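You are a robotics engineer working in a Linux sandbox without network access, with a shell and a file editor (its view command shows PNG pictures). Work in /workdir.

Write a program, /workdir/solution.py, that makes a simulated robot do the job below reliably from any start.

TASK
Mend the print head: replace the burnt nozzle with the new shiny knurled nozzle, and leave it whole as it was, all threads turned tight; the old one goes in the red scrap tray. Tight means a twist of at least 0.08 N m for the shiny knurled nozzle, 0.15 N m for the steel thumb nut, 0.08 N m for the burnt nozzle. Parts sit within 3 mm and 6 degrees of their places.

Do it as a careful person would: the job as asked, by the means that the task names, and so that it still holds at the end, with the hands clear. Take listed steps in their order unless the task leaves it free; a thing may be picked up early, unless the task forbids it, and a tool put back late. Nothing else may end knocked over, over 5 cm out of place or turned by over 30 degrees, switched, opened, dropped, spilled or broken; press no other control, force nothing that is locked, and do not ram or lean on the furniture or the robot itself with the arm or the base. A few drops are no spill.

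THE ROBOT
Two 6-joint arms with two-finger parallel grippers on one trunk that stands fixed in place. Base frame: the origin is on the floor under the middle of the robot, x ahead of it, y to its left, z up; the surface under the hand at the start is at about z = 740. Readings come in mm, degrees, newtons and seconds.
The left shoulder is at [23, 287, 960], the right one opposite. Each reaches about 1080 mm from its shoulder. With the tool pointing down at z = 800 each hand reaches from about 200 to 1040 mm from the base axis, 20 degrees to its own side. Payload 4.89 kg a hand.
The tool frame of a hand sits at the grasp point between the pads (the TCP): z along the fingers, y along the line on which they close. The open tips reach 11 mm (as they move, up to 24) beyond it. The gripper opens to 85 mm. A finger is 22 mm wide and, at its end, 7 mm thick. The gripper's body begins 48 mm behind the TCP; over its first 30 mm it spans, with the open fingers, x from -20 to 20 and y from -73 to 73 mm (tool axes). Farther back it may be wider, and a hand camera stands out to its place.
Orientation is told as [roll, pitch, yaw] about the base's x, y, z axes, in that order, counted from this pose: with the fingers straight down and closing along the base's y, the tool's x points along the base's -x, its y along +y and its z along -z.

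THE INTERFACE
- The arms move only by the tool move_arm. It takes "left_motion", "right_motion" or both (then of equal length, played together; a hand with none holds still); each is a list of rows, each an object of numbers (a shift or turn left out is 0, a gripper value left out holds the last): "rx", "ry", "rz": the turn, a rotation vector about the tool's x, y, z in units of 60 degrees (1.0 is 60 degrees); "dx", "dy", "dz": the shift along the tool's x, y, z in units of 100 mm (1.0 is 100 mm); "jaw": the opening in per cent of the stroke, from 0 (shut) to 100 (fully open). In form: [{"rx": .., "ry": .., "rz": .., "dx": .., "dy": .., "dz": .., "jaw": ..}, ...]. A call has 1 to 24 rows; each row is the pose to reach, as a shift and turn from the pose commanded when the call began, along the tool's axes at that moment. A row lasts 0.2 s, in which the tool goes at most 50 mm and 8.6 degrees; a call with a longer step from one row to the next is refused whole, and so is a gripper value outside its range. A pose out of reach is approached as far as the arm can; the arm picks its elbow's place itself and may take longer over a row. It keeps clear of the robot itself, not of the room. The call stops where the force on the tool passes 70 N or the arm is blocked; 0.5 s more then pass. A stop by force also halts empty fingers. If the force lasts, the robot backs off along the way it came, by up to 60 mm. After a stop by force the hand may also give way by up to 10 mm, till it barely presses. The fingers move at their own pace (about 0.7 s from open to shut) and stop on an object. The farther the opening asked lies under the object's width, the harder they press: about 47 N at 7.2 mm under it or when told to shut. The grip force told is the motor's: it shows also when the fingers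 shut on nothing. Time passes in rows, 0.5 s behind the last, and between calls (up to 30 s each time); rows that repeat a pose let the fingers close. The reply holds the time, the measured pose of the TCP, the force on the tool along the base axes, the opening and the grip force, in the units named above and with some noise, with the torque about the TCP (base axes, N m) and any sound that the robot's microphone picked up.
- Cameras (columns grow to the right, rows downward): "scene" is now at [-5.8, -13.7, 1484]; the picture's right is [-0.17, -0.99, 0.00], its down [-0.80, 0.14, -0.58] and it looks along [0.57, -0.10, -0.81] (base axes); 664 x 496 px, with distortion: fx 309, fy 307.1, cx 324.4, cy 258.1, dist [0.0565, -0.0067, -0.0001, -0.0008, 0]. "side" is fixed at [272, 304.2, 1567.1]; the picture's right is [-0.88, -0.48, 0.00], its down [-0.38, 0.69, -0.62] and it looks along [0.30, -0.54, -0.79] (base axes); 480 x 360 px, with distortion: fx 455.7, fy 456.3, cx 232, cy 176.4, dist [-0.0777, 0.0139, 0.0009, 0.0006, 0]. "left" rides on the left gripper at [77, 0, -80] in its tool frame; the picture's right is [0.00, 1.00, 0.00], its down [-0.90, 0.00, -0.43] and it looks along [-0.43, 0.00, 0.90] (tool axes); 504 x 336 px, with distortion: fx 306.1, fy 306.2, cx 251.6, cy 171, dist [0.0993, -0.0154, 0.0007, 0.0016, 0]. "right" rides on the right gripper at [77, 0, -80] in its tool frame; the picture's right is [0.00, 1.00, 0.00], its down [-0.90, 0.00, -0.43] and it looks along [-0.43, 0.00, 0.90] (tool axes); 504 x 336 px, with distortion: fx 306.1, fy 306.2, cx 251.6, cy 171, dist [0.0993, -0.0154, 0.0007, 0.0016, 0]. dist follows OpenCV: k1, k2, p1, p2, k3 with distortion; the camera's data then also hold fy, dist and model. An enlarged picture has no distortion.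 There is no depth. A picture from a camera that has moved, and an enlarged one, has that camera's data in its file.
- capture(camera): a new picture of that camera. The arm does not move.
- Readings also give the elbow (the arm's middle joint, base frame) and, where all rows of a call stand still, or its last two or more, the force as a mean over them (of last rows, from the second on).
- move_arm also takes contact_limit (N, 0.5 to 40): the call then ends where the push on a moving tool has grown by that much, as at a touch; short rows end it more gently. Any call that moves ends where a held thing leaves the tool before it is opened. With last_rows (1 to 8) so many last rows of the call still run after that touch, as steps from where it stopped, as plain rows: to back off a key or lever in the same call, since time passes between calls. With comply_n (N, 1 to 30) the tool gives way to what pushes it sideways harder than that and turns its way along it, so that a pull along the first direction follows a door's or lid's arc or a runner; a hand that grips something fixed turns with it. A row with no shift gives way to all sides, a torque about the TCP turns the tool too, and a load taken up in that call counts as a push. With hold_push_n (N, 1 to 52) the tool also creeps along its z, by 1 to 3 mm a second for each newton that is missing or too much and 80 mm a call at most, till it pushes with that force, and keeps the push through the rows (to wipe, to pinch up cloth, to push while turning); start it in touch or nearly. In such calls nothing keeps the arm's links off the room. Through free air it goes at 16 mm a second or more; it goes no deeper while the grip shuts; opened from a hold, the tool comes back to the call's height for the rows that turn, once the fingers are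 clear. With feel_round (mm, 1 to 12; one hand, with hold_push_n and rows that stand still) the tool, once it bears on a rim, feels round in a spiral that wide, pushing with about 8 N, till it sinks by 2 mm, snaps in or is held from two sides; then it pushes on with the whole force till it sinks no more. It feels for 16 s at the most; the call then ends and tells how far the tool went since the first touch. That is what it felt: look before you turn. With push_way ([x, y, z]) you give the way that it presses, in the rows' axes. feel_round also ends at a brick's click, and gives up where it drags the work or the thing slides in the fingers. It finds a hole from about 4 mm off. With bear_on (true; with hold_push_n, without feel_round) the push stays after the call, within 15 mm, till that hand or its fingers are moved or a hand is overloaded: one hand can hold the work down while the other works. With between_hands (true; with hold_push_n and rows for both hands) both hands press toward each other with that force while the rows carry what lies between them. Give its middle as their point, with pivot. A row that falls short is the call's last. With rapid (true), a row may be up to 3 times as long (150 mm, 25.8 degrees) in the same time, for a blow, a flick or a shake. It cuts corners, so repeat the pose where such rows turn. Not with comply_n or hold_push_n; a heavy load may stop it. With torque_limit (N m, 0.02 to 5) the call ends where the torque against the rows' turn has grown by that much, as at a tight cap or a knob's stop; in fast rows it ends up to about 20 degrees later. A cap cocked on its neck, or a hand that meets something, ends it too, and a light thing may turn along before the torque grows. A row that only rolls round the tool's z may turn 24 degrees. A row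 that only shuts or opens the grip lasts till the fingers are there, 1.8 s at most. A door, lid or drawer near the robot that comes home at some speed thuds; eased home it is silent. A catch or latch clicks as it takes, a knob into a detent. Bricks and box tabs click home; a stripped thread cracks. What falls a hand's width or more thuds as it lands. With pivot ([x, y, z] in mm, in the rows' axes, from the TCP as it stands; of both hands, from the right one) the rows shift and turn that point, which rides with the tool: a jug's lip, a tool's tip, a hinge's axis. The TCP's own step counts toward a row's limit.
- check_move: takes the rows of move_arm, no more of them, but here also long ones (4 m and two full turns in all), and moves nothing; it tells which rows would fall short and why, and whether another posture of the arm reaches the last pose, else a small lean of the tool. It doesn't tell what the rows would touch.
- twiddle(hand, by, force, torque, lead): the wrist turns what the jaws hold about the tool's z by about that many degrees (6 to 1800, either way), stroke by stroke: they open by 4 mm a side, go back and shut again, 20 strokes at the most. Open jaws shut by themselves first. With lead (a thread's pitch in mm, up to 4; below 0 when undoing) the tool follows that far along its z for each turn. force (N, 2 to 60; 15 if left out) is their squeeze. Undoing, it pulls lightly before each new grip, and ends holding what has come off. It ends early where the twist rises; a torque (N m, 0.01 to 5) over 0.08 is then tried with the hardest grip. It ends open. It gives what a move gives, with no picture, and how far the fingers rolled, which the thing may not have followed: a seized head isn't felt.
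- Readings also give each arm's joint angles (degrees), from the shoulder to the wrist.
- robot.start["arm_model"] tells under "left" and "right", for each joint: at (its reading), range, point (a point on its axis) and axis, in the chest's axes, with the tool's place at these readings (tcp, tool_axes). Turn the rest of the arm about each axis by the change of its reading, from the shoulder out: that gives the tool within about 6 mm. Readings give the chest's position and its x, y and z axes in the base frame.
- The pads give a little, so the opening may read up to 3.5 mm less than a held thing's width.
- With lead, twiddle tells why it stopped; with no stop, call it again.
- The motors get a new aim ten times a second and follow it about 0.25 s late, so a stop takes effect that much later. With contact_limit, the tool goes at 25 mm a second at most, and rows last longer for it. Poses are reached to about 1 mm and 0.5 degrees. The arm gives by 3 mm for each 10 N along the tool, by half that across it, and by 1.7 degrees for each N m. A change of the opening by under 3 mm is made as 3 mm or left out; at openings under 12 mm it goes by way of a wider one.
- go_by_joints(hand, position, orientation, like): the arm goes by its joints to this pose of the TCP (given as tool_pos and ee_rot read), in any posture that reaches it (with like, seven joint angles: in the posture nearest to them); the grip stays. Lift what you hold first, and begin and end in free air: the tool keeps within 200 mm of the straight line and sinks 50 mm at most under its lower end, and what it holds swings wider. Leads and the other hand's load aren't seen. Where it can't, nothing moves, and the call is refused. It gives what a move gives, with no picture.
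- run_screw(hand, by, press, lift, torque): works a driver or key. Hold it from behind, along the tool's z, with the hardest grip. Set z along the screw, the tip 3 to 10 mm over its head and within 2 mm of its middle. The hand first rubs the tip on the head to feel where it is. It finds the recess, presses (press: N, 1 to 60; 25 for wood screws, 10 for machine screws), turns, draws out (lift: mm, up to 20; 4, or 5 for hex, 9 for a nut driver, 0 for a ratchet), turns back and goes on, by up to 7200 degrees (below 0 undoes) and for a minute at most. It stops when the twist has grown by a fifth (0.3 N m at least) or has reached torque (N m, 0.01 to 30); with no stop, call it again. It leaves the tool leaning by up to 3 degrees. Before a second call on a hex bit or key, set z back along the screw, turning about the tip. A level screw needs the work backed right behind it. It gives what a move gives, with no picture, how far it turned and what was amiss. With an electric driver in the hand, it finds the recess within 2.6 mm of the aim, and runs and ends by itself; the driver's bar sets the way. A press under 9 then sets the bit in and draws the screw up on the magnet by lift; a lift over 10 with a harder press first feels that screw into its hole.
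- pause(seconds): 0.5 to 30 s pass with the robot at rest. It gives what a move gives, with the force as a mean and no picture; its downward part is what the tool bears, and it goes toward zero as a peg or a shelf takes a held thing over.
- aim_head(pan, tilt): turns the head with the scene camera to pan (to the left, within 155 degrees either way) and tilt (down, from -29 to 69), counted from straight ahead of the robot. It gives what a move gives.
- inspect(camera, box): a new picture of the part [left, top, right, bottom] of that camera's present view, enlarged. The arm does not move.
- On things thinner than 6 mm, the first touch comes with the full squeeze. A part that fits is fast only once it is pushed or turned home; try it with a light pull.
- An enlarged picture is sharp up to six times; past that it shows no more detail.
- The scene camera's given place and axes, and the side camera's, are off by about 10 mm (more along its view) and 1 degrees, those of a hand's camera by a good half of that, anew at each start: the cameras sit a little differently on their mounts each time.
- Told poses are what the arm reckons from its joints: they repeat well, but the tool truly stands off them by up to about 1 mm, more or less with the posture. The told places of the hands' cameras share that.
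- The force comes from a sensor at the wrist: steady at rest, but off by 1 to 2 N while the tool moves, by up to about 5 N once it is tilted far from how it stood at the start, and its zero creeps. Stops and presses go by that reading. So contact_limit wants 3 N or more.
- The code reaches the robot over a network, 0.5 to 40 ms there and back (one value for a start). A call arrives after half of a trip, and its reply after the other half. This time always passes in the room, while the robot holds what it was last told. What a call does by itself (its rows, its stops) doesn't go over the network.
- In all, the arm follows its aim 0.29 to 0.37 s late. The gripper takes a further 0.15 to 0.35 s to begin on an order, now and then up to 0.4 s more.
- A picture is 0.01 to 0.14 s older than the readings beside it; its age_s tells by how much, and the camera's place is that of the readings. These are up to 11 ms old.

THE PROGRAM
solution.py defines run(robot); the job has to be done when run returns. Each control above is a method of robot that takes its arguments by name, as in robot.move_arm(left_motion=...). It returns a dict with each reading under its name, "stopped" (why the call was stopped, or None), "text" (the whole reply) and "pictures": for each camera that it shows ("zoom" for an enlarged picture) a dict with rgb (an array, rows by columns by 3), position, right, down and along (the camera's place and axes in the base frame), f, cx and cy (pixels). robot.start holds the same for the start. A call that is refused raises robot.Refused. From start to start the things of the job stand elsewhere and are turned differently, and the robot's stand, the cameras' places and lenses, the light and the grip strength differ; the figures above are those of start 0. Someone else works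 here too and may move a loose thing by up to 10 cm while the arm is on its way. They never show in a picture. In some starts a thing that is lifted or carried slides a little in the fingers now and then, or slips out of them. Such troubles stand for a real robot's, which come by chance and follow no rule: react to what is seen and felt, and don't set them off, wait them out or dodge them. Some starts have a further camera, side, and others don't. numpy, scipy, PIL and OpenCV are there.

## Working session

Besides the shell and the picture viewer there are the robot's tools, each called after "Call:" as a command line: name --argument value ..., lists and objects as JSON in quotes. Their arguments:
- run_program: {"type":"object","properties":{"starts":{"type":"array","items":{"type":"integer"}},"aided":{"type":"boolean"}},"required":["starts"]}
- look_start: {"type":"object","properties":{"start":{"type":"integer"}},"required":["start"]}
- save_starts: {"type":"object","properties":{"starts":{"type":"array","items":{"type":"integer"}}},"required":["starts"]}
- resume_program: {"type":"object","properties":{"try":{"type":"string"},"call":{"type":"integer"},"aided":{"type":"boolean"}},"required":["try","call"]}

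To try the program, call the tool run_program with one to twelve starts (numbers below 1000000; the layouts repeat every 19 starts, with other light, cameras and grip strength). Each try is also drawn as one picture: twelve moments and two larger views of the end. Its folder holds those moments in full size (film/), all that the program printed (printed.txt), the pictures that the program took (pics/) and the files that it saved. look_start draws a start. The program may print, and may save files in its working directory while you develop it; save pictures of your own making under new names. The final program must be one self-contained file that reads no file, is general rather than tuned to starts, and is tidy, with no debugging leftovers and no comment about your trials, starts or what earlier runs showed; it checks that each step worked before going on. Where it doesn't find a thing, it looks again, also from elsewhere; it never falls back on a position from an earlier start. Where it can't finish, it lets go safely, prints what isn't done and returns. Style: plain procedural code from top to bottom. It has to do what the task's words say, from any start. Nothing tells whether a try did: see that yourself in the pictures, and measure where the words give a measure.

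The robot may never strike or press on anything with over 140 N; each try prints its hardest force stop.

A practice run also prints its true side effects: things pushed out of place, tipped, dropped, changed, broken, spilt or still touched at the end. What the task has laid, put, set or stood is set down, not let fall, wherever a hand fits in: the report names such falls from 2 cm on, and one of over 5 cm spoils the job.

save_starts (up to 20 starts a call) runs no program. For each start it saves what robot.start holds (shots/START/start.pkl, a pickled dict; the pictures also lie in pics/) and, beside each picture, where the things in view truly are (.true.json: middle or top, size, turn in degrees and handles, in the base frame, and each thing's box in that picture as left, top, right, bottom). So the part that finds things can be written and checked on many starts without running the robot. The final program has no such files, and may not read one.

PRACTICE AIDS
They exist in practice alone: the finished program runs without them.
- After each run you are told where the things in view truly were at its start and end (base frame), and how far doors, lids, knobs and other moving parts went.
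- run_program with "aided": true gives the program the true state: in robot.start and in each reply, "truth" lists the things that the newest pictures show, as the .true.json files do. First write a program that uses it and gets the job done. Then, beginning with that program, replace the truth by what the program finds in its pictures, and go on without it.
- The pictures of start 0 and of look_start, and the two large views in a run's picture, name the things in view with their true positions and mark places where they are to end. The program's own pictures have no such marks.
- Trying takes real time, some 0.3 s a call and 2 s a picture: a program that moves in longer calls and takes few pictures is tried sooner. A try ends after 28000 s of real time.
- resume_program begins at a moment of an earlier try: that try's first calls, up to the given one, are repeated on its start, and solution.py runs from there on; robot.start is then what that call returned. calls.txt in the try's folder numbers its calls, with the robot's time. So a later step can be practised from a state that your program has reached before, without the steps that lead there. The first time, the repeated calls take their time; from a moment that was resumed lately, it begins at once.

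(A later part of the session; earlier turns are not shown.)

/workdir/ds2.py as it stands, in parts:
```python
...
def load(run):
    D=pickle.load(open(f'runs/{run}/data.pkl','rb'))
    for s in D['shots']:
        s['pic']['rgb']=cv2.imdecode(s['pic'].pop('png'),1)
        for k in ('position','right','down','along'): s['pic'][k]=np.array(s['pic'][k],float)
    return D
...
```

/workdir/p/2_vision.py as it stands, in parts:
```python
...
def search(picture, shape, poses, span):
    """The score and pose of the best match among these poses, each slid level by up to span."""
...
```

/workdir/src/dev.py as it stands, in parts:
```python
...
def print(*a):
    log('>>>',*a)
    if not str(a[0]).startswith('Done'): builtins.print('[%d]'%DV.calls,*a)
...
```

Call:
run_program --starts '[100,101,102,103,104,105,106,107,108,109]'

```text
start 100: the program ran to its end; ended at 3145 s after 1386 calls; force stops 0; side effects: ph nut on the floor; picture: runs/040_start100/film.png
truly, at the start (base frame, mm): cooling duct middle [515.0, 140.0, 824.0], turned -90.0 degrees; shiny knurled nozzle middle [645.0, 116.0, 747.0], turned -91.0 degrees; silicone sock middle [515.0, 163.0, 831.0], turned -90.0 degrees; steel thumb nut middle [515.0, 109.0, 826.0], turned -90.0 degrees; burnt nozzle middle [515.0, 163.0, 831.0], turned -90.0 degrees; red scrap tray top [424.0, 208.0, 744.0], turned -15.0 degrees; sun gear middle [442.0, -80.0, 776.0], turned -90.0 degrees; ring gear middle [560.0, -90.0, 746.0], turned -90.0 degrees; print head leaflet middle [776.0, 78.0, 873.0], turned -91.0 degrees; hand crank middle [440.0, -177.0, 757.0], turned -94.0 degrees; planet gear middle [373.0, -45.0, 751.0], turned -90.0 degrees; planet gear middle [373.0, -120.0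, 751.0], turned -79.0 degrees; nozzle stand middle [400.0, 55.0, 752.0], turned -90.0 degrees; gearbox base middle [555.0, -276.0, 769.0], turned -90.0 degrees; planet gear middle [373.0, -195.0, 751.0], turned -68.0 degrees
truly, at the end (base frame, mm): cooling duct middle [516.0, 141.0, 824.0], turned -90.0 degrees; shiny knurled nozzle middle [515.0, 163.0, 831.0], turned 111.0 degrees; silicone sock middle [515.0, 163.0, 830.0], turned -82.0 degrees; steel thumb nut middle [454.0, 1087.0, 7.0], turned -104.0 degrees; burnt nozzle middle [424.0, 208.0, 760.0], turned 30.0 degrees; red scrap tray top [424.0, 208.0, 744.0], turned -15.0 degrees; scrap tray middle [424.0, 208.0, 752.0], turned -15.0 degrees; nozzle stand middle [400.0, 55.0, 752.0], turned -90.0 degrees; print head leaflet middle [776.0, 78.0, 873.0], turned -91.0 degrees; planet gear middle [373.0, -45.0, 751.0], turned -90.0 degrees; sun gear middle [442.0, -80.0, 776.0], turned -90.0 degrees; brass thumb nut middle [445.0, -475.0, 748.0], turned 90.0 degrees; skate bearing middle [370.0, -433.0, 755.0], turned -90.0 degrees; ring gear middle [560.0, -90.0, 746.0], turned -90.0 degrees; bearing stand middle [370.0, -460.0, 748.0], turned -90.0 degrees; brass thumb nut middle [445.0, -415.0, 748.0], turned 90.0 degrees
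Done: find and measure the head.
Done: take off the thumb nut.
Done: take off the cooling duct.
Done: take off the silicone sock.
Done: put the burnt nozzle in the scrap tray.
Done: screw in the new nozzle.
Done: press on the silicone sock.
Could not put on the cooling duct: the cooling duct does not go onto its seat.
Done: put on the cooling duct.
Could not screw on the thumb nut: stopped in row 5 (left hand): the held thing left the tool; the commanded pose is now the measured one.
Could not screw on the thumb nut: the fingers did not pass around the thumb nut.
Could not screw on the thumb nut: the thumb nut is no longer where it was.
Could not screw on the thumb nut: the thumb nut is no longer where it was.
Could not screw on the thumb nut: the thumb nut is no longer where it was.
Could not screw on the thumb nut: the fingers did not pass around the thumb nut.
Could not screw on the thumb nut: the fingers did not pass around the thumb nut.
Could not screw on the thumb nut: the fingers did not pass around the thumb nut.
Not done: screw on the thumb nut; see that the burnt nozzle lies in the scrap tray.

start 101: the program ran to its end; ended at 1273 s after 368 calls; force stops 0; side effects: none; picture: runs/040_start101/film.png
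truly, at the start (base frame, mm): cooling duct middle [515.0, 140.0, 824.0], turned -90.0 degrees; shiny knurled nozzle middle [370.0, 106.0, 747.0], turned 146.0 degrees; silicone sock middle [515.0, 163.0, 831.0], turned -90.0 degrees; steel thumb nut middle [515.0, 109.0, 826.0], turned -90.0 degrees; burnt nozzle middle [515.0, 163.0, 831.0], turned -90.0 degrees; red scrap tray top [395.0, 230.0, 744.0], turned -90.0 degrees; ring gear middle [560.0, -90.0, 746.0], turned -90.0 degrees; sun gear middle [442.0, -80.0, 776.0], turned -90.0 degrees; print head leaflet middle [801.0, 83.0, 873.0], turned -93.0 degrees; nozzle stand middle [400.0, 55.0, 752.0], turned -90.0 degrees; planet gear middle [373.0, -45.0, 751.0], turned -90.0 degrees; hand crank middle [440.0, -177.0, 757.0], turned -94.0 degrees; planet gear middle [373.0, -120.0, 751.0], turned -79.0 degrees; planet gear middle [373.0, -195.0, 751.0], turned -68.0 degrees; scrap tray middle [395.0, 230.0, 752.0], turned -90.0 degrees; gearbox base middle [555.0, -276.0, 769.0], turned -90.0 degrees
truly, at the end (base frame, mm): cooling duct middle [516.0, 141.0, 824.0], turned -91.0 degrees; shiny knurled nozzle middle [515.0, 163.0, 831.0], turned 29.0 degrees; silicone sock middle [515.0, 163.0, 831.0], turned 142.0 degrees; steel thumb nut middle [515.0, 109.0, 826.0], turned -130.0 degrees; burnt nozzle middle [396.0, 230.0, 761.0], turned -45.0 degrees; red scrap tray top [395.0, 230.0, 744.0], turned -90.0 degrees; scrap tray middle [395.0, 230.0, 752.0], turned -90.0 degrees; nozzle stand middle [400.0, 55.0, 752.0], turned -90.0 degrees; planet gear middle [373.0, -45.0, 751.0], turned -90.0 degrees; brass thumb nut middle [445.0, -475.0, 748.0], turned 90.0 degrees; sun gear middle [442.0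, -80.0, 776.0], turned -90.0 degrees; skate bearing middle [370.0, -433.0, 755.0], turned -90.0 degrees; bearing stand middle [370.0, -460.0, 748.0], turned -90.0 degrees; brass thumb nut middle [445.0, -415.0, 748.0], turned 90.0 degrees; skate bearing middle [370.0, -379.0, 755.0], turned -90.0 degrees; three-armed cover middle [559.0, -477.0, 751.0], turned -82.0 degrees
Done: find and measure the head.
Done: take off the thumb nut.
Done: take off the cooling duct.
Done: take off the silicone sock.
Done: put the burnt nozzle in the scrap tray.
Done: screw in the new nozzle.
Done: press on the silicone sock.
Done: put on the cooling duct.
Done: screw on the thumb nut.
Done: see that the burnt nozzle lies in the scrap tray.

start 102: the program ran to its end; ended at 1371 s after 414 calls; force stops 0; side effects: none; picture: runs/040_start102/film.png
truly, at the start (base frame, mm): cooling duct middle [615.0, -60.0, 824.0], turned -90.0 degrees; shiny knurled nozzle middle [671.0, -171.0, 747.0], turned -101.0 degrees; silicone sock middle [615.0, -37.0, 831.0], turned -90.0 degrees; steel thumb nut middle [615.0, -91.0, 826.0], turned -90.0 degrees; red scrap tray top [712.0, -43.0, 744.0], turned -103.0 degrees; gearbox base middle [655.0, -476.0, 769.0], turned -90.0 degrees; hand crank middle [540.0, -377.0, 757.0], turned -94.0 degrees; gearbox leaflet middle [879.0, -565.0, 873.0], turned -90.0 degrees; ring gear middle [660.0, -290.0, 746.0], turned -90.0 degrees; sun gear middle [542.0, -280.0, 776.0], turned -90.0 degrees; shaft cap middle [540.0, -550.0, 747.0], turned 90.0 degrees; planet gear middle [473.0, -395.0, 751.0], turned -68.0 degrees; planet gear middle [473.0, -320.0, 751.0], turned -79.0 degrees; scrap tray middle [712.0, -43.0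, 752.0], turned -103.0 degrees; brass thumb nut middle [545.0, -615.0, 748.0], turned 90.0 degrees; skate bearing middle [470.0, -579.0, 755.0], turned -90.0 degrees
truly, at the end (base frame, mm): cooling duct middle [615.0, -59.0, 824.0], turned -91.0 degrees; shiny knurled nozzle middle [615.0, -37.0, 831.0], turned 47.0 degrees; silicone sock middle [615.0, -37.0, 831.0], turned -35.0 degrees; steel thumb nut middle [615.0, -91.0, 826.0], turned 42.0 degrees; burnt nozzle middle [713.0, -43.0, 760.0], turned -106.0 degrees; red scrap tray top [712.0, -43.0, 744.0], turned -103.0 degrees; scrap tray middle [712.0, -43.0, 752.0], turned -103.0 degrees; print head leaflet middle [884.0, -117.0, 873.0], turned -90.0 degrees; nozzle stand middle [500.0, -145.0, 752.0], turned -90.0 degrees; ring gear middle [660.0, -290.0, 746.0], turned -90.0 degrees; sun gear middle [542.0, -280.0, 776.0], turned -90.0 degrees; skate bearing middle [470.0, -579.0, 755.0], turned -90.0 degrees; skate bearing middle [470.0, -633.0, 755.0], turned -90.0 degrees; bearing stand middle [470.0, -660.0, 748.0], turned -90.0 degrees; planet gear middle [473.0, -245.0, 751.0], turned -90.0 degrees; shaft cap middle [540.0, -550.0, 747.0], turned 90.0 degrees
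Done: find and measure the head.
Done: take off the thumb nut.
Done: take off the cooling duct.
Done: take off the silicone sock.
Done: put the burnt nozzle in the scrap tray.
Done: screw in the new nozzle.
Could not press on the silicone sock: the silicone sock does not go onto its seat.
While letting go: stopped in row 10 (left hand): the held thing left the tool; the commanded pose is now the measured one.
Done: press on the silicone sock.
Could not put on the cooling duct: stopped in row 2 (left hand): the held thing left the tool; the commanded pose is now the measured one.
Done: put on the cooling duct.
Done: screw on the thumb nut.
Done: see that the burnt nozzle lies in the scrap tray.

start 103: the program ran to its end; ended at 1235 s after 348 calls; force stops 0; side effects: none; picture: runs/040_start103/film.png
truly, at the start (base frame, mm): cooling duct middle [565.0, 90.0, 824.0], turned -90.0 degrees; shiny knurled nozzle middle [637.0, 8.0, 747.0], turned 108.0 degrees; silicone sock middle [565.0, 113.0, 831.0], turned -90.0 degrees; steel thumb nut middle [565.0, 59.0, 826.0], turned -90.0 degrees; burnt nozzle middle [565.0, 113.0, 831.0], turned -90.0 degrees; red scrap tray top [476.0, 119.0, 744.0], turned 174.0 degrees; ring gear middle [610.0, -140.0, 746.0], turned -90.0 degrees; sun gear middle [492.0, -130.0, 776.0], turned -90.0 degrees; print head leaflet middle [827.0, 25.0, 873.0], turned -88.0 degrees; hand crank middle [490.0, -227.0, 757.0], turned -94.0 degrees; planet gear middle [423.0, -95.0, 751.0], turned -90.0 degrees; planet gear middle [423.0, -170.0, 751.0], turned -79.0 degrees; nozzle stand middle [450.0, 5.0, 752.0], turned -90.0 degrees; gearbox base middle [605.0, -326.0, 769.0], turned -90.0 degrees; planet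 gear middle [423.0, -245.0, 751.0], turned -68.0 degrees; scrap tray middle [476.0, 119.0, 752.0], turned 174.0 degrees
truly, at the end (base frame, mm): cooling duct middle [565.0, 91.0, 824.0], turned -90.0 degrees; shiny knurled nozzle middle [565.0, 113.0, 831.0], turned 67.0 degrees; silicone sock middle [565.0, 113.0, 831.0], turned -141.0 degrees; steel thumb nut middle [565.0, 59.0, 826.0], turned 20.0 degrees; burnt nozzle middle [476.0, 120.0, 761.0], turned 75.0 degrees; red scrap tray top [476.0, 119.0, 744.0], turned 174.0 degrees; scrap tray middle [476.0, 119.0, 752.0], turned 174.0 degrees; nozzle stand middle [450.0, 5.0, 752.0], turned -90.0 degrees; planet gear middle [423.0, -95.0, 751.0], turned -90.0 degrees; sun gear middle [492.0, -130.0, 776.0], turned -90.0 degrees; skate bearing middle [420.0, -483.0, 755.0], turned -90.0 degrees; bearing stand middle [420.0, -510.0, 748.0], turned -90.0 degrees; planet gear middle [423.0, -170.0, 751.0], turned -79.0 degrees; ring gear middle [610.0, -140.0, 746.0], turned -90.0 degrees; brass thumb nut middle [495.0, -525.0, 748.0], turned 90.0 degrees; skate bearing middle [420.0, -429.0, 755.0], turned -90.0 degrees
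Done: find and measure the head.
Done: take off the thumb nut.
Done: take off the cooling duct.
Done: take off the silicone sock.
Done: put the burnt nozzle in the scrap tray.
Done: screw in the new nozzle.
Done: press on the silicone sock.
Done: put on the cooling duct.
Done: screw on the thumb nut.
Done: see that the burnt nozzle lies in the scrap tray.

start 104: the program ran to its end; ended at 2863 s after 1330 calls; force stops 1, the hardest at 79 N; side effects: ph nut on the floor; picture: runs/040_start104/film.png
truly, at the start (base frame, mm): cooling duct middle [465.0, 40.0, 824.0], turned -90.0 degrees; shiny knurled nozzle middle [408.0, -47.0, 747.0], turned -177.0 degrees; silicone sock middle [465.0, 63.0, 831.0], turned -90.0 degrees; steel thumb nut middle [465.0, 9.0, 826.0], turned -90.0 degrees; red scrap tray top [341.0, 75.0, 744.0], turned -90.0 degrees; ring gear middle [510.0, -190.0, 746.0], turned -90.0 degrees; sun gear middle [392.0, -180.0, 776.0], turned -90.0 degrees; print head leaflet middle [730.0, -24.0, 873.0], turned -86.0 degrees; hand crank middle [390.0, -277.0, 757.0], turned -94.0 degrees; planet gear middle [323.0, -145.0, 751.0], turned -90.0 degrees; planet gear middle [323.0, -220.0, 751.0], turned -79.0 degrees; nozzle stand middle [350.0, -45.0, 752.0], turned -90.0 degrees; gearbox base middle [505.0, -376.0, 769.0], turned -90.0 degrees; planet gear middle [323.0, -295.0, 751.0], turned -68.0 degrees; gearbox leaflet middle [729.0, -465.0, 873.0], turned -90.0 degrees; scrap tray middle [341.0, 75.0, 752.0], turned -90.0 degrees
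truly, at the end (base frame, mm): cooling duct middle [465.0, 41.0, 824.0], turned -90.0 degrees; shiny knurled nozzle middle [465.0, 63.0, 831.0], turned 78.0 degrees; silicone sock middle [465.0, 63.0, 831.0], turned 168.0 degrees; steel thumb nut middle [236.0, -10.0, 7.0], turned -75.0 degrees; burnt nozzle middle [341.0, 76.0, 761.0], turned -44.0 degrees; red scrap tray top [341.0, 75.0, 744.0], turned -90.0 degrees; nozzle stand middle [350.0, -45.0, 752.0], turned -90.0 degrees; sun gear middle [392.0, -180.0, 776.0], turned -90.0 degrees; scrap tray middle [341.0, 75.0, 752.0], turned -90.0 degrees; planet gear middle [323.0, -145.0, 751.0], turned -90.0 degrees; ring gear middle [510.0, -190.0, 746.0], turned -90.0 degrees; planet gear middle [323.0, -220.0, 751.0], turned -79.0 degrees; print head leaflet middle [730.0, -24.0, 873.0], turned -86.0 degrees; hand crank middle [390.0, -277.0, 757.0], turned -94.0 degrees; brass thumb nut middle [395.0, -575.0, 748.0], turned 90.0 degrees; brass thumb nut middle [395.0, -515.0, 748.0], turned 90.0 degrees
Done: find and measure the head.
Could not take off the thumb nut: stopped in row 4 (left hand): the held thing left the tool; the commanded pose is now the measured one.
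Done: take off the thumb nut.
Done: take off the cooling duct.
Done: take off the silicone sock.
Done: put the burnt nozzle in the scrap tray.
Done: screw in the new nozzle.
Done: press on the silicone sock.
Done: put on the cooling duct.
Could not screw on the thumb nut: stopped in row 7 (left hand): the held thing left the tool; the commanded pose is now the measured one.
Could not screw on the thumb nut: the fingers did not pass around the thumb nut.
While letting go: stopped in row 3 (left hand): the force on the tool passed its limit at 79 N (the readings are from after the stop); the commanded pose is now the measured one.
Could not screw on the thumb nut: the fingers did not pass around the thumb nut.
Could not screw on the thumb nut: the fingers did not pass around the thumb nut.
Could not screw on the thumb nut: the thumb nut is no longer where it was.
Could not screw on the thumb nut: the thumb nut is no longer where it was.
Could not screw on the thumb nut: the thumb nut is no longer where it was.
Could not screw on the thumb nut: the thumb nut is no longer where it was.
Not done: screw on the thumb nut; see that the burnt nozzle lies in the scrap tray.

start 105: the program ran to its end; ended at 1296 s after 406 calls; force stops 0; side effects: none; picture: runs/040_start105/film.png
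truly, at the start (base frame, mm): cooling duct middle [665.0, 90.0, 824.0], turned -90.0 degrees; shiny knurled nozzle middle [616.0, 206.0, 747.0], turned -2.0 degrees; silicone sock middle [665.0, 113.0, 831.0], turned -90.0 degrees; steel thumb nut middle [665.0, 59.0, 826.0], turned -90.0 degrees; burnt nozzle middle [665.0, 113.0, 831.0], turned -90.0 degrees; red scrap tray top [532.0, 123.0, 744.0], turned 75.0 degrees; sun gear middle [592.0, -130.0, 776.0], turned -90.0 degrees; planet gear middle [523.0, -95.0, 751.0], turned -90.0 degrees; planet gear middle [523.0, -170.0, 751.0], turned -79.0 degrees; nozzle stand middle [550.0, 5.0, 752.0], turned -90.0 degrees; hand crank middle [590.0, -227.0, 757.0], turned -94.0 degrees; planet gear middle [523.0, -245.0, 751.0], turned -68.0 degrees; ring gear middle [710.0, -140.0, 746.0], turned -90.0 degrees; scrap tray middle [532.0, 123.0, 752.0], turned 75.0 degrees; gearbox base middle [705.0, -326.0, 769.0], turned -90.0 degrees
truly, at the end (base frame, mm): cooling duct middle [666.0, 90.0, 824.0], turned -90.0 degrees; shiny knurled nozzle middle [665.0, 113.0, 831.0], turned -71.0 degrees; silicone sock middle [665.0, 113.0, 831.0], turned -97.0 degrees; steel thumb nut middle [665.0, 59.0, 826.0], turned 22.0 degrees; burnt nozzle middle [531.0, 123.0, 760.0], turned 72.0 degrees; red scrap tray top [532.0, 123.0, 744.0], turned 75.0 degrees; scrap tray middle [532.0, 123.0, 752.0], turned 75.0 degrees; nozzle stand middle [550.0, 5.0, 752.0], turned -90.0 degrees; planet gear middle [523.0, -95.0, 751.0], turned -90.0 degrees; sun gear middle [592.0, -130.0, 776.0], turned -90.0 degrees; planet gear middle [523.0, -170.0, 751.0], turned -79.0 degrees; skate bearing middle [520.0, -483.0, 755.0],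 turned -90.0 degrees; bearing stand middle [520.0, -510.0, 748.0], turned -90.0 degrees; ring gear middle [710.0, -140.0, 746.0], turned -90.0 degrees; skate bearing middle [520.0, -429.0, 755.0], turned -90.0 degrees; brass thumb nut middle [595.0, -525.0, 748.0], turned 90.0 degrees
Done: find and measure the head.
Done: take off the thumb nut.
Done: take off the cooling duct.
Done: take off the silicone sock.
Done: put the burnt nozzle in the scrap tray.
Could not screw in the new nozzle: stopped in row 4 (left hand): the held thing left the tool; the commanded pose is now the measured one.
Done: screw in the new nozzle.
Done: press on the silicone sock.
Done: put on the cooling duct.
Could not screw on the thumb nut: stopped in row 21 (left hand): the held thing left the tool; the commanded pose is now the measured one.
Done: screw on the thumb nut.
Done: see that the burnt nozzle lies in the scrap tray.

start 106: the program ran to its end; ended at 1281 s after 379 calls; force stops 0; side effects: none; picture: runs/040_start106/film.png
truly, at the start (base frame, mm): cooling duct middle [665.0, -10.0, 824.0], turned -90.0 degrees; shiny knurled nozzle middle [750.0, -39.0, 747.0], turned -145.0 degrees; silicone sock middle [665.0, 13.0, 831.0], turned -90.0 degrees; steel thumb nut middle [665.0, -41.0, 826.0], turned -90.0 degrees; burnt nozzle middle [665.0, 13.0, 831.0], turned -90.0 degrees; red scrap tray top [549.0, 6.0, 744.0], turned -139.0 degrees; sun gear middle [592.0, -230.0, 776.0], turned -90.0 degrees; planet gear middle [523.0, -195.0, 751.0], turned -90.0 degrees; planet gear middle [523.0, -270.0, 751.0], turned -79.0 degrees; nozzle stand middle [550.0, -95.0, 752.0], turned -90.0 degrees; ring gear middle [710.0, -240.0, 746.0],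 turned -90.0 degrees; hand crank middle [590.0, -327.0, 757.0], turned -94.0 degrees; planet gear middle [523.0, -345.0, 751.0], turned -68.0 degrees; scrap tray middle [549.0, 6.0, 752.0], turned -139.0 degrees; gearbox base middle [705.0, -426.0, 769.0], turned -90.0 degrees; print head leaflet middle [913.0, -69.0, 873.0], turned -86.0 degrees
truly, at the end (base frame, mm): cooling duct middle [665.0, -9.0, 824.0], turned -91.0 degrees; shiny knurled nozzle middle [665.0, 13.0, 831.0], turned 91.0 degrees; silicone sock middle [665.0, 13.0, 831.0], turned -39.0 degrees; steel thumb nut middle [665.0, -41.0, 826.0], turned 47.0 degrees; burnt nozzle middle [549.0, 6.0, 761.0], turned 55.0 degrees; red scrap tray top [549.0, 6.0, 744.0], turned -139.0 degrees; scrap tray middle [549.0, 6.0, 752.0], turned -139.0 degrees; nozzle stand middle [550.0, -95.0, 752.0], turned -90.0 degrees; planet gear middle [523.0, -195.0, 751.0], turned -90.0 degrees; sun gear middle [592.0, -230.0, 776.0], turned -90.0 degrees; planet gear middle [523.0, -270.0, 751.0], turned -79.0 degrees; ring gear middle [710.0, -240.0, 746.0], turned -90.0 degrees; skate bearing middle [520.0, -583.0, 755.0], turned -90.0 degrees; skate bearing middle [520.0, -529.0, 755.0], turned -90.0 degrees; bearing stand middle [520.0, -610.0, 748.0], turned -90.0 degrees; print head leaflet middle [913.0, -69.0, 873.0], turned -86.0 degrees
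Done: find and measure the head.
Done: take off the thumb nut.
Done: take off the cooling duct.
Done: take off the silicone sock.
Done: put the burnt nozzle in the scrap tray.
Done: screw in the new nozzle.
Done: press on the silicone sock.
Done: put on the cooling duct.
Done: screw on the thumb nut.
Done: see that the burnt nozzle lies in the scrap tray.

start 107: the program ran to its end; ended at 1251 s after 358 calls; force stops 0; side effects: none; picture: runs/040_start107/film.png
truly, at the start (base frame, mm): cooling duct middle [515.0, 40.0, 824.0], turned -90.0 degrees; shiny knurled nozzle middle [422.0, 93.0, 747.0], turned -91.0 degrees; silicone sock middle [515.0, 63.0, 831.0], turned -90.0 degrees; steel thumb nut middle [515.0, 9.0, 826.0], turned -90.0 degrees; burnt nozzle middle [515.0, 63.0, 831.0], turned -90.0 degrees; red scrap tray top [613.0, -4.0, 744.0], turned 5.0 degrees; ring gear middle [560.0, -190.0, 746.0], turned -90.0 degrees; gearbox base middle [555.0, -376.0, 769.0], turned -90.0 degrees; sun gear middle [442.0, -180.0, 776.0], turned -90.0 degrees; gearbox leaflet middle [779.0, -465.0, 873.0], turned -90.0 degrees; hand crank middle [440.0, -277.0, 757.0], turned -94.0 degrees; print head leaflet middle [779.0, -15.0, 873.0], turned -90.0 degrees; planet gear middle [373.0, -295.0, 751.0], turned -68.0 degrees; planet gear middle [373.0, -220.0, 751.0], turned -79.0 degrees; shaft cap middle [440.0, -450.0, 747.0], turned 90.0 degrees; scrap tray middle [613.0, -4.0, 752.0], turned 5.0 degrees
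truly, at the end (base frame, mm): cooling duct middle [515.0, 40.0, 824.0], turned -90.0 degrees; shiny knurled nozzle middle [515.0, 63.0, 831.0], turned 64.0 degrees; silicone sock middle [515.0, 63.0, 831.0], turned -130.0 degrees; steel thumb nut middle [515.0, 9.0, 826.0], turned 42.0 degrees; burnt nozzle middle [600.0, -14.0, 752.0], turned -59.0 degrees; red scrap tray top [612.0, -4.0, 744.0], turned 5.0 degrees; print head leaflet middle [779.0, -15.0, 873.0], turned -90.0 degrees; scrap tray middle [612.0, -4.0, 752.0], turned 5.0 degrees; ring gear middle [560.0, -190.0, 746.0], turned -90.0 degrees; nozzle stand middle [400.0, -45.0, 752.0], turned -90.0 degrees; sun gear middle [442.0, -180.0, 776.0], turned -90.0 degrees; skate bearing middle [370.0, -533.0, 755.0], turned -90.0 degrees; planet gear middle [373.0, -145.0, 751.0], turned -90.0 degrees; brass thumb nut middle [445.0, -575.0, 748.0], turned 90.0 degrees; skate bearing middle [370.0, -479.0, 755.0], turned -90.0 degrees; brass thumb nut middle [445.0, -515.0, 748.0], turned 90.0 degrees
Done: find and measure the head.
Done: take off the thumb nut.
Done: take off the cooling duct.
Done: take off the silicone sock.
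Done: put the burnt nozzle in the scrap tray.
Done: screw in the new nozzle.
Done: press on the silicone sock.
Done: put on the cooling duct.
Could not screw on the thumb nut: stopped in row 3 (left hand): the held thing left the tool; the commanded pose is now the measured one.
Done: screw on the thumb nut.
Done: see that the burnt nozzle lies in the scrap tray.

start 108: the program ran to its end; ended at 1134 s after 333 calls; force stops 0; side effects: none; picture: runs/040_start108/film.png
truly, at the start (base frame, mm): cooling duct middle [515.0, 140.0, 824.0], turned -90.0 degrees; shiny knurled nozzle middle [570.0, 14.0, 747.0], turned 111.0 degrees; silicone sock middle [515.0, 163.0, 831.0], turned -90.0 degrees; steel thumb nut middle [515.0, 109.0, 826.0], turned -90.0 degrees; burnt nozzle middle [515.0, 163.0, 831.0], turned -90.0 degrees; red scrap tray top [417.0, 147.0, 744.0], turned -152.0 degrees; sun gear middle [442.0, -80.0, 776.0], turned -90.0 degrees; ring gear middle [560.0, -90.0, 746.0], turned -90.0 degrees; print head leaflet middle [760.0, 83.0, 873.0], turned -91.0 degrees; planet gear middle [373.0, -45.0, 751.0], turned -90.0 degrees; hand crank middle [440.0, -177.0, 757.0], turned -94.0 degrees; nozzle stand middle [400.0, 55.0, 752.0], turned -90.0 degrees; planet gear middle [373.0, -120.0, 751.0], turned -79.0 degrees; scrap tray middle [417.0, 147.0, 752.0], turned -152.0 degrees; planet gear middle [373.0, -195.0, 751.0], turned -68.0 degrees; gearbox base middle [555.0, -276.0, 769.0], turned -90.0 degrees
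truly, at the end (base frame, mm): cooling duct middle [515.0, 141.0, 824.0], turned -90.0 degrees; shiny knurled nozzle middle [515.0, 163.0, 831.0], turned 71.0 degrees; silicone sock middle [515.0, 163.0, 831.0], turned -150.0 degrees; steel thumb nut middle [515.0, 109.0, 826.0], turned 27.0 degrees; burnt nozzle middle [418.0, 148.0, 761.0], turned -45.0 degrees; red scrap tray top [417.0, 147.0, 744.0], turned -152.0 degrees; scrap tray middle [417.0, 147.0, 752.0], turned -152.0 degrees; nozzle stand middle [400.0, 55.0, 752.0], turned -90.0 degrees; planet gear middle [373.0, -45.0, 751.0], turned -90.0 degrees; sun gear middle [442.0, -80.0, 776.0], turned -90.0 degrees; planet gear middle [373.0, -120.0, 751.0], turned -79.0 degrees; ring gear middle [560.0, -90.0, 746.0], turned -90.0 degrees; brass thumb nut middle [445.0, -475.0, 748.0], turned 90.0 degrees; skate bearing middle [370.0, -433.0, 755.0], turned -90.0 degrees; print head leaflet middle [760.0, 83.0, 873.0], turned -91.0 degrees; bearing stand middle [370.0, -460.0, 748.0], turned -90.0 degrees
Done: find and measure the head.
Done: take off the thumb nut.
Done: take off the cooling duct.
Done: take off the silicone sock.
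Done: put the burnt nozzle in the scrap tray.
Done: screw in the new nozzle.
Done: press on the silicone sock.
Done: put on the cooling duct.
Done: screw on the thumb nut.
Done: see that the burnt nozzle lies in the scrap tray.

start 109: the program ran to its end; ended at 1247 s after 367 calls; force stops 0; side effects: none; picture: runs/040_start109/film.png
truly, at the start (base frame, mm): cooling duct middle [565.0, -10.0, 824.0], turned -90.0 degrees; shiny knurled nozzle middle [619.0, -122.0, 747.0], turned -40.0 degrees; silicone sock middle [565.0, 13.0, 831.0], turned -90.0 degrees; steel thumb nut middle [565.0, -41.0, 826.0], turned -90.0 degrees; burnt nozzle middle [565.0, 13.0, 831.0], turned -90.0 degrees; red scrap tray top [445.0, 80.0, 744.0], turned -90.0 degrees; sun gear middle [492.0, -230.0, 776.0], turned -90.0 degrees; planet gear middle [423.0, -270.0, 751.0], turned -79.0 degrees; hand crank middle [490.0, -327.0, 757.0], turned -94.0 degrees; planet gear middle [423.0, -195.0, 751.0], turned -90.0 degrees; planet gear middle [423.0, -345.0, 751.0], turned -68.0 degrees; ring gear middle [610.0, -240.0, 746.0], turned -90.0 degrees; scrap tray middle [445.0, 80.0, 752.0], turned -90.0 degrees; nozzle stand middle [450.0, -95.0, 752.0], turned -90.0 degrees; gearbox base middle [605.0, -426.0, 769.0], turned -90.0 degrees; shaft cap middle [490.0, -500.0, 747.0], turned 90.0 degrees
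truly, at the end (base frame, mm): cooling duct middle [565.0, -10.0, 824.0], turned -91.0 degrees; shiny knurled nozzle middle [565.0, 13.0, 831.0], turned 13.0 degrees; silicone sock middle [565.0, 13.0, 831.0], turned -102.0 degrees; steel thumb nut middle [565.0, -41.0, 826.0], turned 8.0 degrees; burnt nozzle middle [445.0, 80.0, 761.0], turned -16.0 degrees; red scrap tray top [445.0, 80.0, 744.0], turned -90.0 degrees; scrap tray middle [445.0, 80.0, 752.0], turned -90.0 degrees; nozzle stand middle [450.0, -95.0, 752.0], turned -90.0 degrees; skate bearing middle [420.0, -583.0, 755.0], turned -90.0 degrees; skate bearing middle [420.0, -529.0, 755.0], turned -90.0 degrees; planet gear middle [423.0, -195.0, 751.0], turned -90.0 degrees; bearing stand middle [420.0, -610.0, 748.0], turned -90.0 degrees; brass thumb nut middle [495.0, -565.0, 748.0], turned 90.0 degrees; sun gear middle [492.0, -230.0, 776.0], turned -90.0 degrees; brass thumb nut middle [495.0, -625.0, 748.0], turned 90.0 degrees; shaft cap middle [490.0, -500.0, 747.0], turned 90.0 degrees
Done: find and measure the head.
Done: take off the thumb nut.
Done: take off the cooling duct.
Done: take off the silicone sock.
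Done: put the burnt nozzle in the scrap tray.
Done: screw in the new nozzle.
Done: press on the silicone sock.
Done: put on the cooling duct.
Done: screw on the thumb nut.
Done: see that the burnt nozzle lies in the scrap tray.
```

```bash
cd /workdir; ls runs/040_start100 runs/040_start100/pics | head -20; ls runs/040_start100/pics | wc -l; head -5 runs/040_start100/calls.txt | cut -c1-300; for s in 100 102 104 105 107; do echo == $s; grep -n "left the tool" runs/040_start$s/calls.txt | cut -c1-300; done
```

```text
runs/040_start100:
calls.txt
film
film.png
pics
printed.txt
solution.py

runs/040_start100/pics:
000_left.json
000_left.png
000_right.json
000_right.png
000_scene.json
000_scene.png
000_side.json
000_side.png
001_left.json
001_left.png
003_scene.json
816
1 0.0 s capture
2 4.8 s move_arm
3 4.8 s capture
4 7.5 s move_arm
5 7.5 s capture
== 100
== 102
== 104
== 105
== 107
```

```bash
cd /workdir && sed -n 335,420p runs/040_start100/calls.txt | awk '{printf "%s:%s:%s ",$1,$2,$4}'; echo; ls runs/040_start100/pics | grep -E "^3[4-9]" | grep png | tr '\n' ' '; echo; cat runs/040_start100/pics/001_left.json; echo; grep -h "left the tool" runs/0[23]*/log.txt | grep -v ">>>" | cut -c1-40,130-220 | wc -l
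```

```text
335:1064.9:move_arm 336:1064.9:inspect 337:1067.0:move_arm 338:1070.0:move_arm 339:1071.9:move_arm 340:1073.0:move_arm 341:1074.2:move_arm 342:1075.3:move_arm 343:1076.4:move_arm 344:1076.4:inspect 345:1077.5:check_move 346:1079.1:move_arm 347:1080.2:move_arm 348:1082.9:move_arm 349:1085.8:move_arm 350:1090.7:move_arm 351:1092.1:move_arm 352:1093.6:move_arm 353:1094.7:move_arm 354:1096.0:move_arm 355:1097.3:move_arm 356:1098.6:move_arm 357:1099.9:move_arm 358:1102.7:move_arm 359:1102.7:inspect 360:1113.0:move_arm 361:1116.5:move_arm 362:1116.5:inspect 363:1119.8:check_move 364:1124.7:move_arm 365:1126.4:move_arm 366:1129.1:move_arm 367:1132.0:move_arm 368:1132.0:inspect 369:1133.2:move_arm 370:1136.0:move_arm 371:1138.2:move_arm 372:1139.7:move_arm 373:1140.8:move_arm 374:1142.1:move_arm 375:1143.4:move_arm 376:1144.5:move_arm 377:1146.0:move_arm 378:1147.1:move_arm 379:1148.2:move_arm 380:1148.2:inspect 381:1150.3:move_arm 382:1154.9:move_arm 383:1156.4:move_arm 384:1157.5:move_arm 385:1158.7:move_arm 386:1159.8:move_arm 387:1161.8:move_arm 388:1161.9:inspect 389:1171.1:move_arm 390:1171.1:inspect 391:1177.9:move_arm 392:1177.9:inspect 393:1182.0:move_arm 394:1182.0:inspect 395:1183.5:check_move 396:1185.2:move_arm 397:1188.2:move_arm 398:1191.1:move_arm 399:1191.1:inspect 400:1192.4:move_arm 401:1194.9:move_arm 402:1196.4:move_arm 403:1197.9:move_arm 404:1199.0:move_arm 405:1200.3:move_arm 406:1201.6:move_arm 407:1206.5:move_arm 408:1208.6:move_arm 409:1210.1:move_arm 410:1211.4:move_arm 411:1212.7:move_arm 412:1214.8:move_arm 413:1214.8:inspect 414:1218.9:move_arm 415:1218.9:inspect 416:1221.0:move_arm 417:1221.0:capture 418:1224.3:move_arm 419:1224.3:capture 420:1227.6:move_arm 
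342_zoom.png 344_zoom.png 350_zoom.png 362_zoom.png 366_zoom.png 371_zoom.png 379_zoom.png 394_zoom.png 397_zoom.png 
{"position": [548.8, 434.1, 1204.0], "right": [-0.0018, 1.0, -0.0008], "down": [0.9039, 0.0019, 0.4277], "along": [0.4277, 0.0001, -0.9039], "f": 306.1, "cx": 251.6, "cy": 171.0, "fy": 306.2, "dist": [0.0993, -0.0154, 0.0007, 0.0016, 0], "model": "radial", "age_s": 0.055}
20
```

View /workdir/runs/040_start100/film.png

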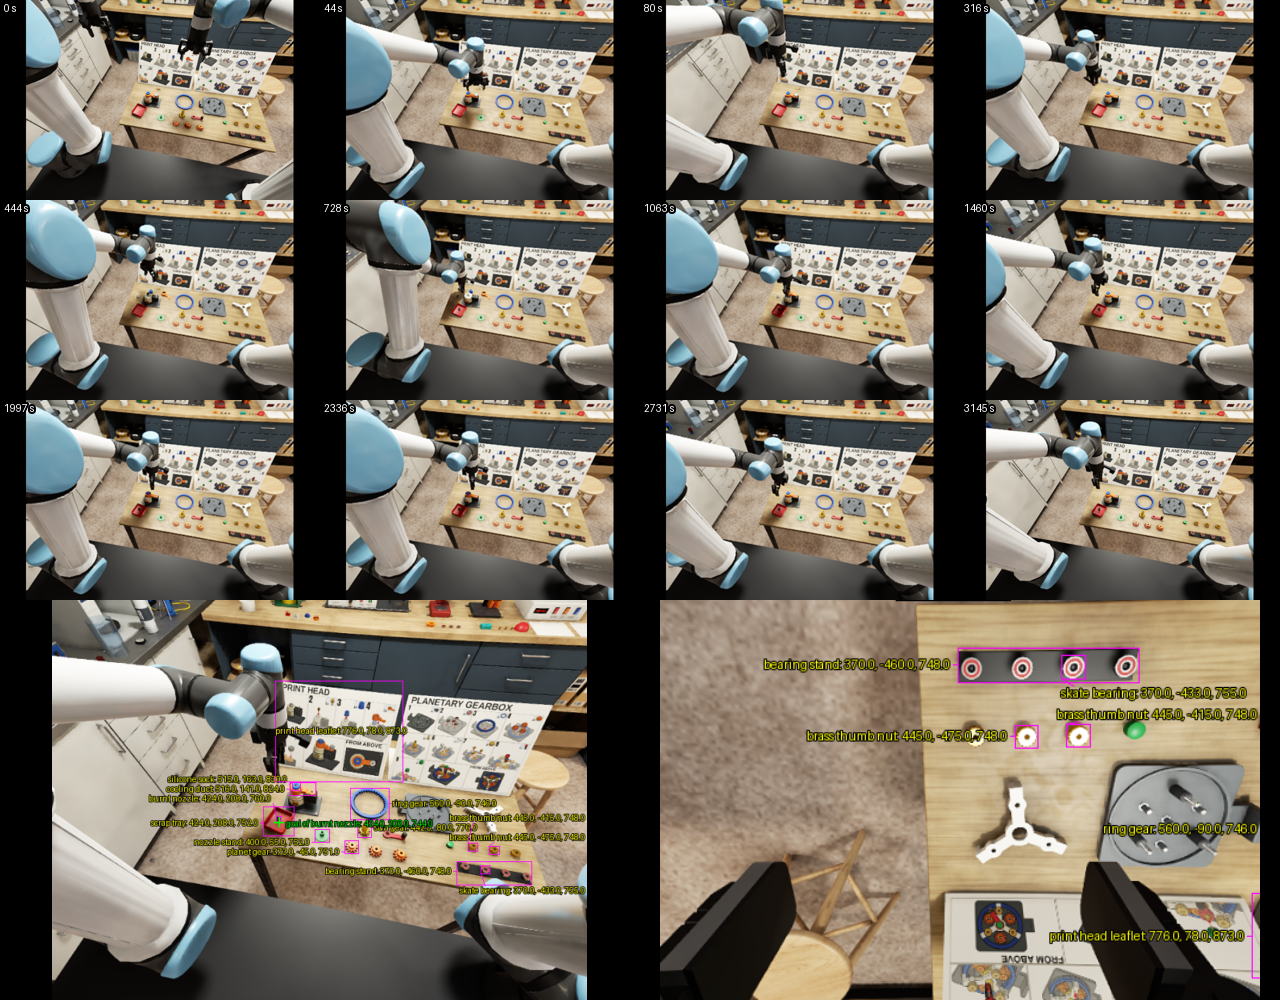

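```bash
cd /workdir && cat > pv.py <<'E'
# pv.py run from to [cols]: montage of the program's pictures
import sys,glob,json,cv2,numpy as np
run,a,b=sys.argv[1],int(sys.argv[2]),int(sys.argv[3]); cols=int(sys.argv[4]) if len(sys.argv)>4 else 6
fs=sorted((int(f.split('/')[-1].split('_')[0]),f) for f in glob.glob(f'runs/{run}/pics/*.png')); fs=[x for x in fs if a<=x[0]<=b][:cols*5]
W,H=1800//cols,1200//cols; M=np.zeros(((len(fs)+cols-1)//cols*H,cols*W,3),np.uint8)
for k,(n,f) in enumerate(fs):
    i=cv2.resize(cv2.imread(f),(W,H),interpolation=cv2.INTER_AREA); j=json.load(open(f[:-3]+'json'))
    cv2.putText(i,'%d %s'%(n,np.round(j['position']).astype(int)),(3,13),0,0.45,(255,0,255),1); M[k//cols*H:k//cols*H+H,k%cols*W:k%cols*W+W]=i
cv2.imwrite('m.png',M)
E
python3 pv.py 040_start100 340 470; grep -c inspect runs/040_start100/calls.txt; grep -n "inspect\|capture" runs/040_start100/calls.txt | awk '{printf "%s ",$1}' | sed 's/[0-9]*://g' | cut -c1-700; echo; ls runs/040_start100/pics | grep png | grep -v ^000 | sed 's/_.*//' | sort -n | tr '\n' ' ' | cut -c1-700
```

```text
277
1 3 5 6 8 10 12 14 17 22 28 33 42 44 46 48 65 79 81 91 104 106 128 131 133 135 148 149 161 163 165 167 172 181 194 196 201 210 222 225 230 240 244 263 266 268 271 276 303 306 308 310 316 328 332 336 344 359 362 368 380 388 390 392 394 399 413 415 417 419 421 423 425 428 431 433 435 437 439 441 443 446 449 451 453 455 458 461 463 465 468 470 472 474 476 478 480 482 484 487 489 491 494 496 498 500 502 504 513 515 524 526 535 537 542 550 552 554 556 558 560 562 565 568 570 572 574 576 578 580 583 586 588 590 592 595 598 600 602 605 607 609 611 613 615 617 619 621 624 626 628 630 632 643 646 648 650 652 654 656 659 670 673 675 677 679 681 683 686 697 700 706 712 715 717 719 721 723 725 728 730 7

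001 003 005 006 009 011 014 016 020 026 033 039 051 054 056 059 081 097 099 110 124 126 150 154 156 158 173 174 186 189 191 193 198 207 221 223 229 238 251 254 259 270 274 295 298 300 303 308 336 339 342 344 350 362 366 371 379 394 397 404 416 424 426 428 431 436 450 452 454 456 458 460 462 465 469 471 473 475 477 479 481 484 487 489 491 493 496 499 502 504 507 509 511 513 515 517 519 521 523 526 528 530 533 535 537 539 541 544 553 555 564 566 575 578 583 591 593 595 597 599 601 603 606 609 611 613 615 617 619 621 625 628 630 632 634 637 640 642 644 647 649 651 653 655 657 659 661 663 667 669 671 673 675 686 689 691 693 695 697 699 702 714 717 719 721 723 725 727 730 741 744 751 757 760 762 
```

View /workdir/m.png

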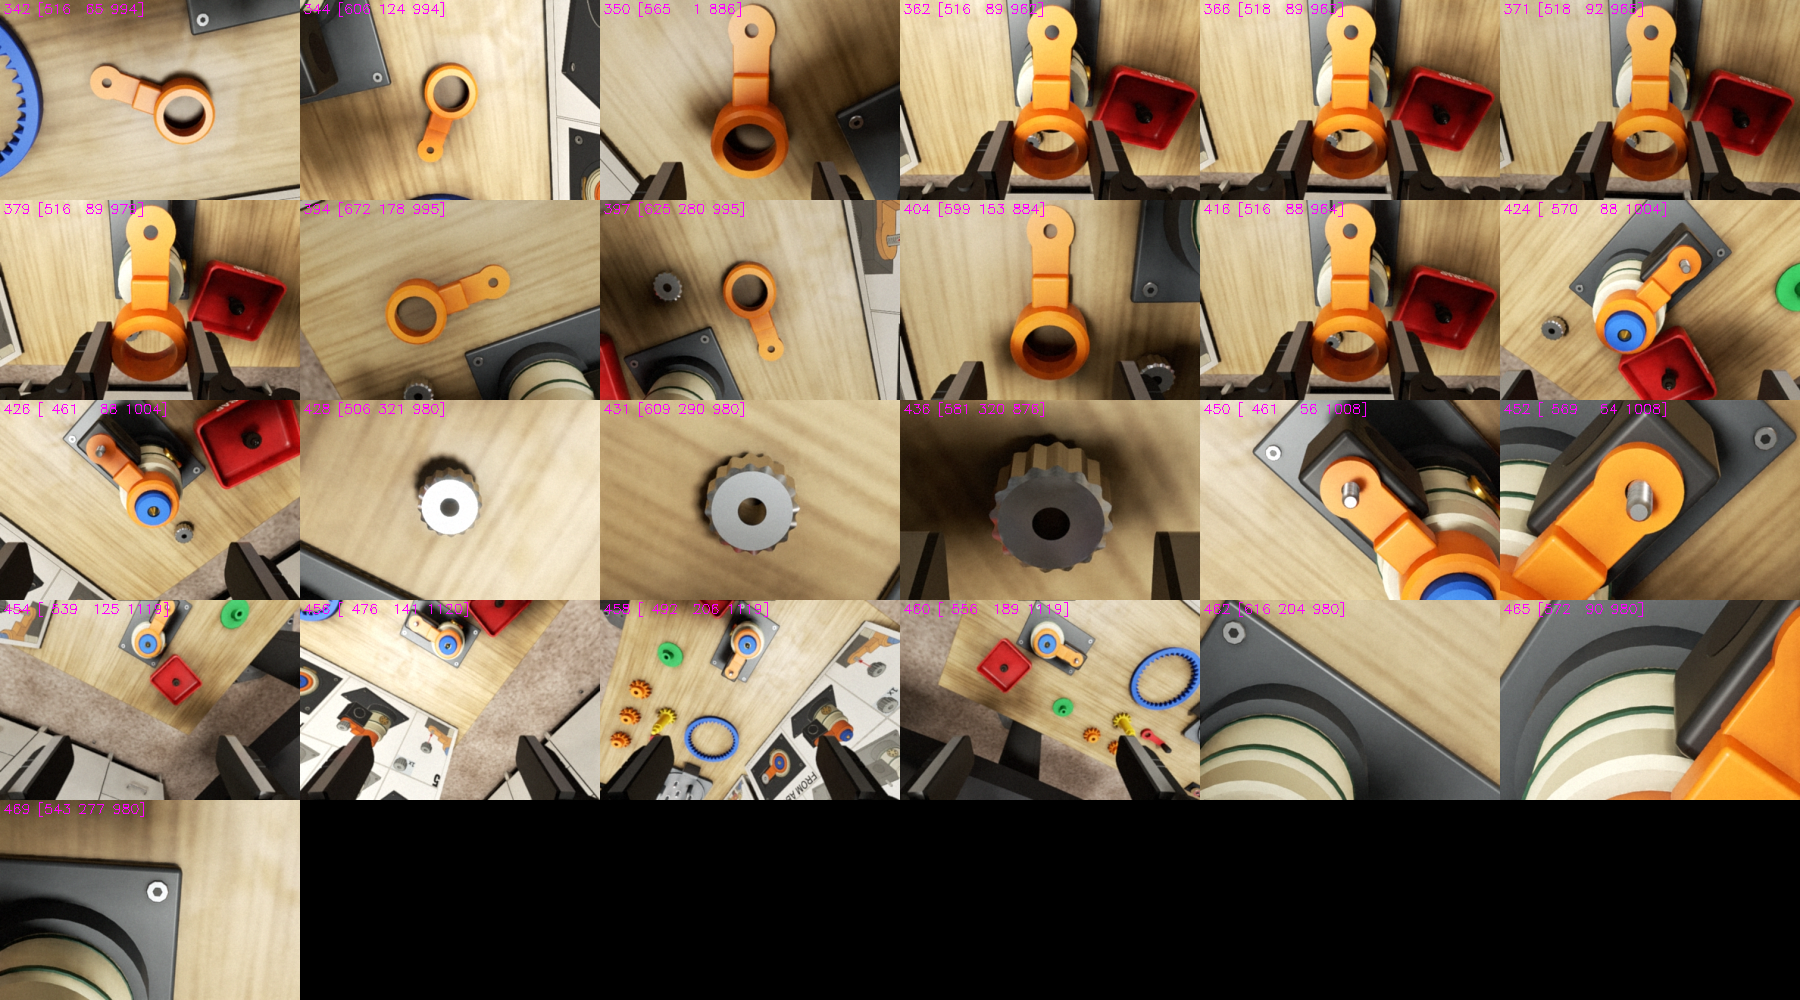

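```bash
cd /workdir && python3 - <<'E'
import glob,re
for f in sorted(glob.glob('runs/0[123]*/log.txt')):
    L=open(f).read().split('\n')
    for i,l in enumerate(L):
        if 'left the tool' in l and '>>>' not in l:
            w=re.search(r'w (\S+) z (\S+)',l)
            prev=[x for x in L[:i] if 'pick_up' in x or 'first_in_reach' in x or 'still_there' in x or 'come off' in x or 'Done' in x][-1]
            nxt=[x for x in L[i:] if 'examine' in x and 'None' not in x][:1]
            step=[x for x in L[i:] if '>>>' in x][:1]
            print(f[5:-8],l.split(']')[0],'z',w and w.group(2),'|',step and step[0][12:48],'|',nxt and re.sub(r'\s+',' ',nxt[0])[:95])
E
python3 pv.py 040_start104 375 470
```

```text
022_start0 [201 671 z 899.9 | > Could not screw in the new nozzle: | []
023_start0 [60 285 z 779.1 |  Could not take off the thumb nut: s | [67 295] examine:thumb nut [ 0. -54. 79.] -> [ -0.24 -54.39 76.69] tilt 17.0 az -91 yaw 0.1 q[0
023_start0 [371 1039 z 876.8 | >> Could not press on the silicone s | [379 1055] examine:silicone sock [ 0. -0. 79.] -> [-0.22 -0.11 90.29] tilt 0.4 az -149 yaw 10.9
023_start0 [385 1068 z 877.2 | >> Could not press on the silicone s | [393 1081] examine:silicone sock [-0. -0. 78.] -> [-0.03 -0.03 90.33] tilt 0.2 az 25 yaw 10.8 q
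023_start0 [423 1129 z 899.6 | >> Could not put on the cooling duct | [441 1162] examine:cooling duct [ 136. -166. 0.] -> [ 141.31 -168.92 10.78] tilt 1.7 az 30 yaw 
023_start14 [239 825 z 877.6 | > Could not press on the silicone so | [247 841] examine:silicone sock [ 0. -0. 80.] -> [ 0.04 -0.04 90.01] tilt 0.3 az 174 yaw 29.8 q
023_start14 [253 852 z 877.5 | > Could not press on the silicone so | [261 866] examine:silicone sock [ 0. -0. 78.] -> [-0.06 0.05 90. ] tilt 0.2 az 94 yaw 28.0 q[0.
024_start24 [339 1002 z 900.0 | >> Could not screw on the thumb nut: | [357 1031] examine:thumb nut [ 46. -126. 0.] -> [ 51.94 -129.32 6.53] tilt 178.5 az 48 yaw 179.
024_start27 [275 955 z 806.3 | > Could not screw on the thumb nut:  | [293 987] examine:thumb nut [106. -2. 0.] -> [112.87 -6.37 5.9 ] tilt 178.2 az 63 yaw 179.7 q[0
025_start30 [488 1360 z 808.4 | >> Could not press on the silicone s | [495 1371] examine:silicone sock [ 2. 67. 0.] -> [ 5.52 75.61 14.12] tilt 94.2 az 58 yaw -113.4
025_start37 [481 1244 z 781.5 | >> Could not press on the silicone s | [509 1288] examine:silicone sock [118. -40. 0.] -> [116.21 -38.51 12.34] tilt 0.1 az 81 yaw 6.6
025_start37 [518 1301 z 779.3 | >> Could not press on the silicone s | [534 1325] examine:silicone sock [116. -38. 8.] -> [116.58 -38.16 12.2 ] tilt 0.1 az -177 yaw 5
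035_start37 [79 1142 z 802.0 | > put_on SOCK stopped in row 1 (left | [87 1154] examine:silicone sock [23. 86. 0.] -> [22.9 86.04 12.05] tilt 0.6 az 54 yaw -3.1 q[0.
035_start37 [98 1177 z 807.1 | > put_on SOCK stopped in row 2 (left | []Traceback (most recent call last):
  File "<stdin>", line 7, in <module>
IndexError: list index out of range
```

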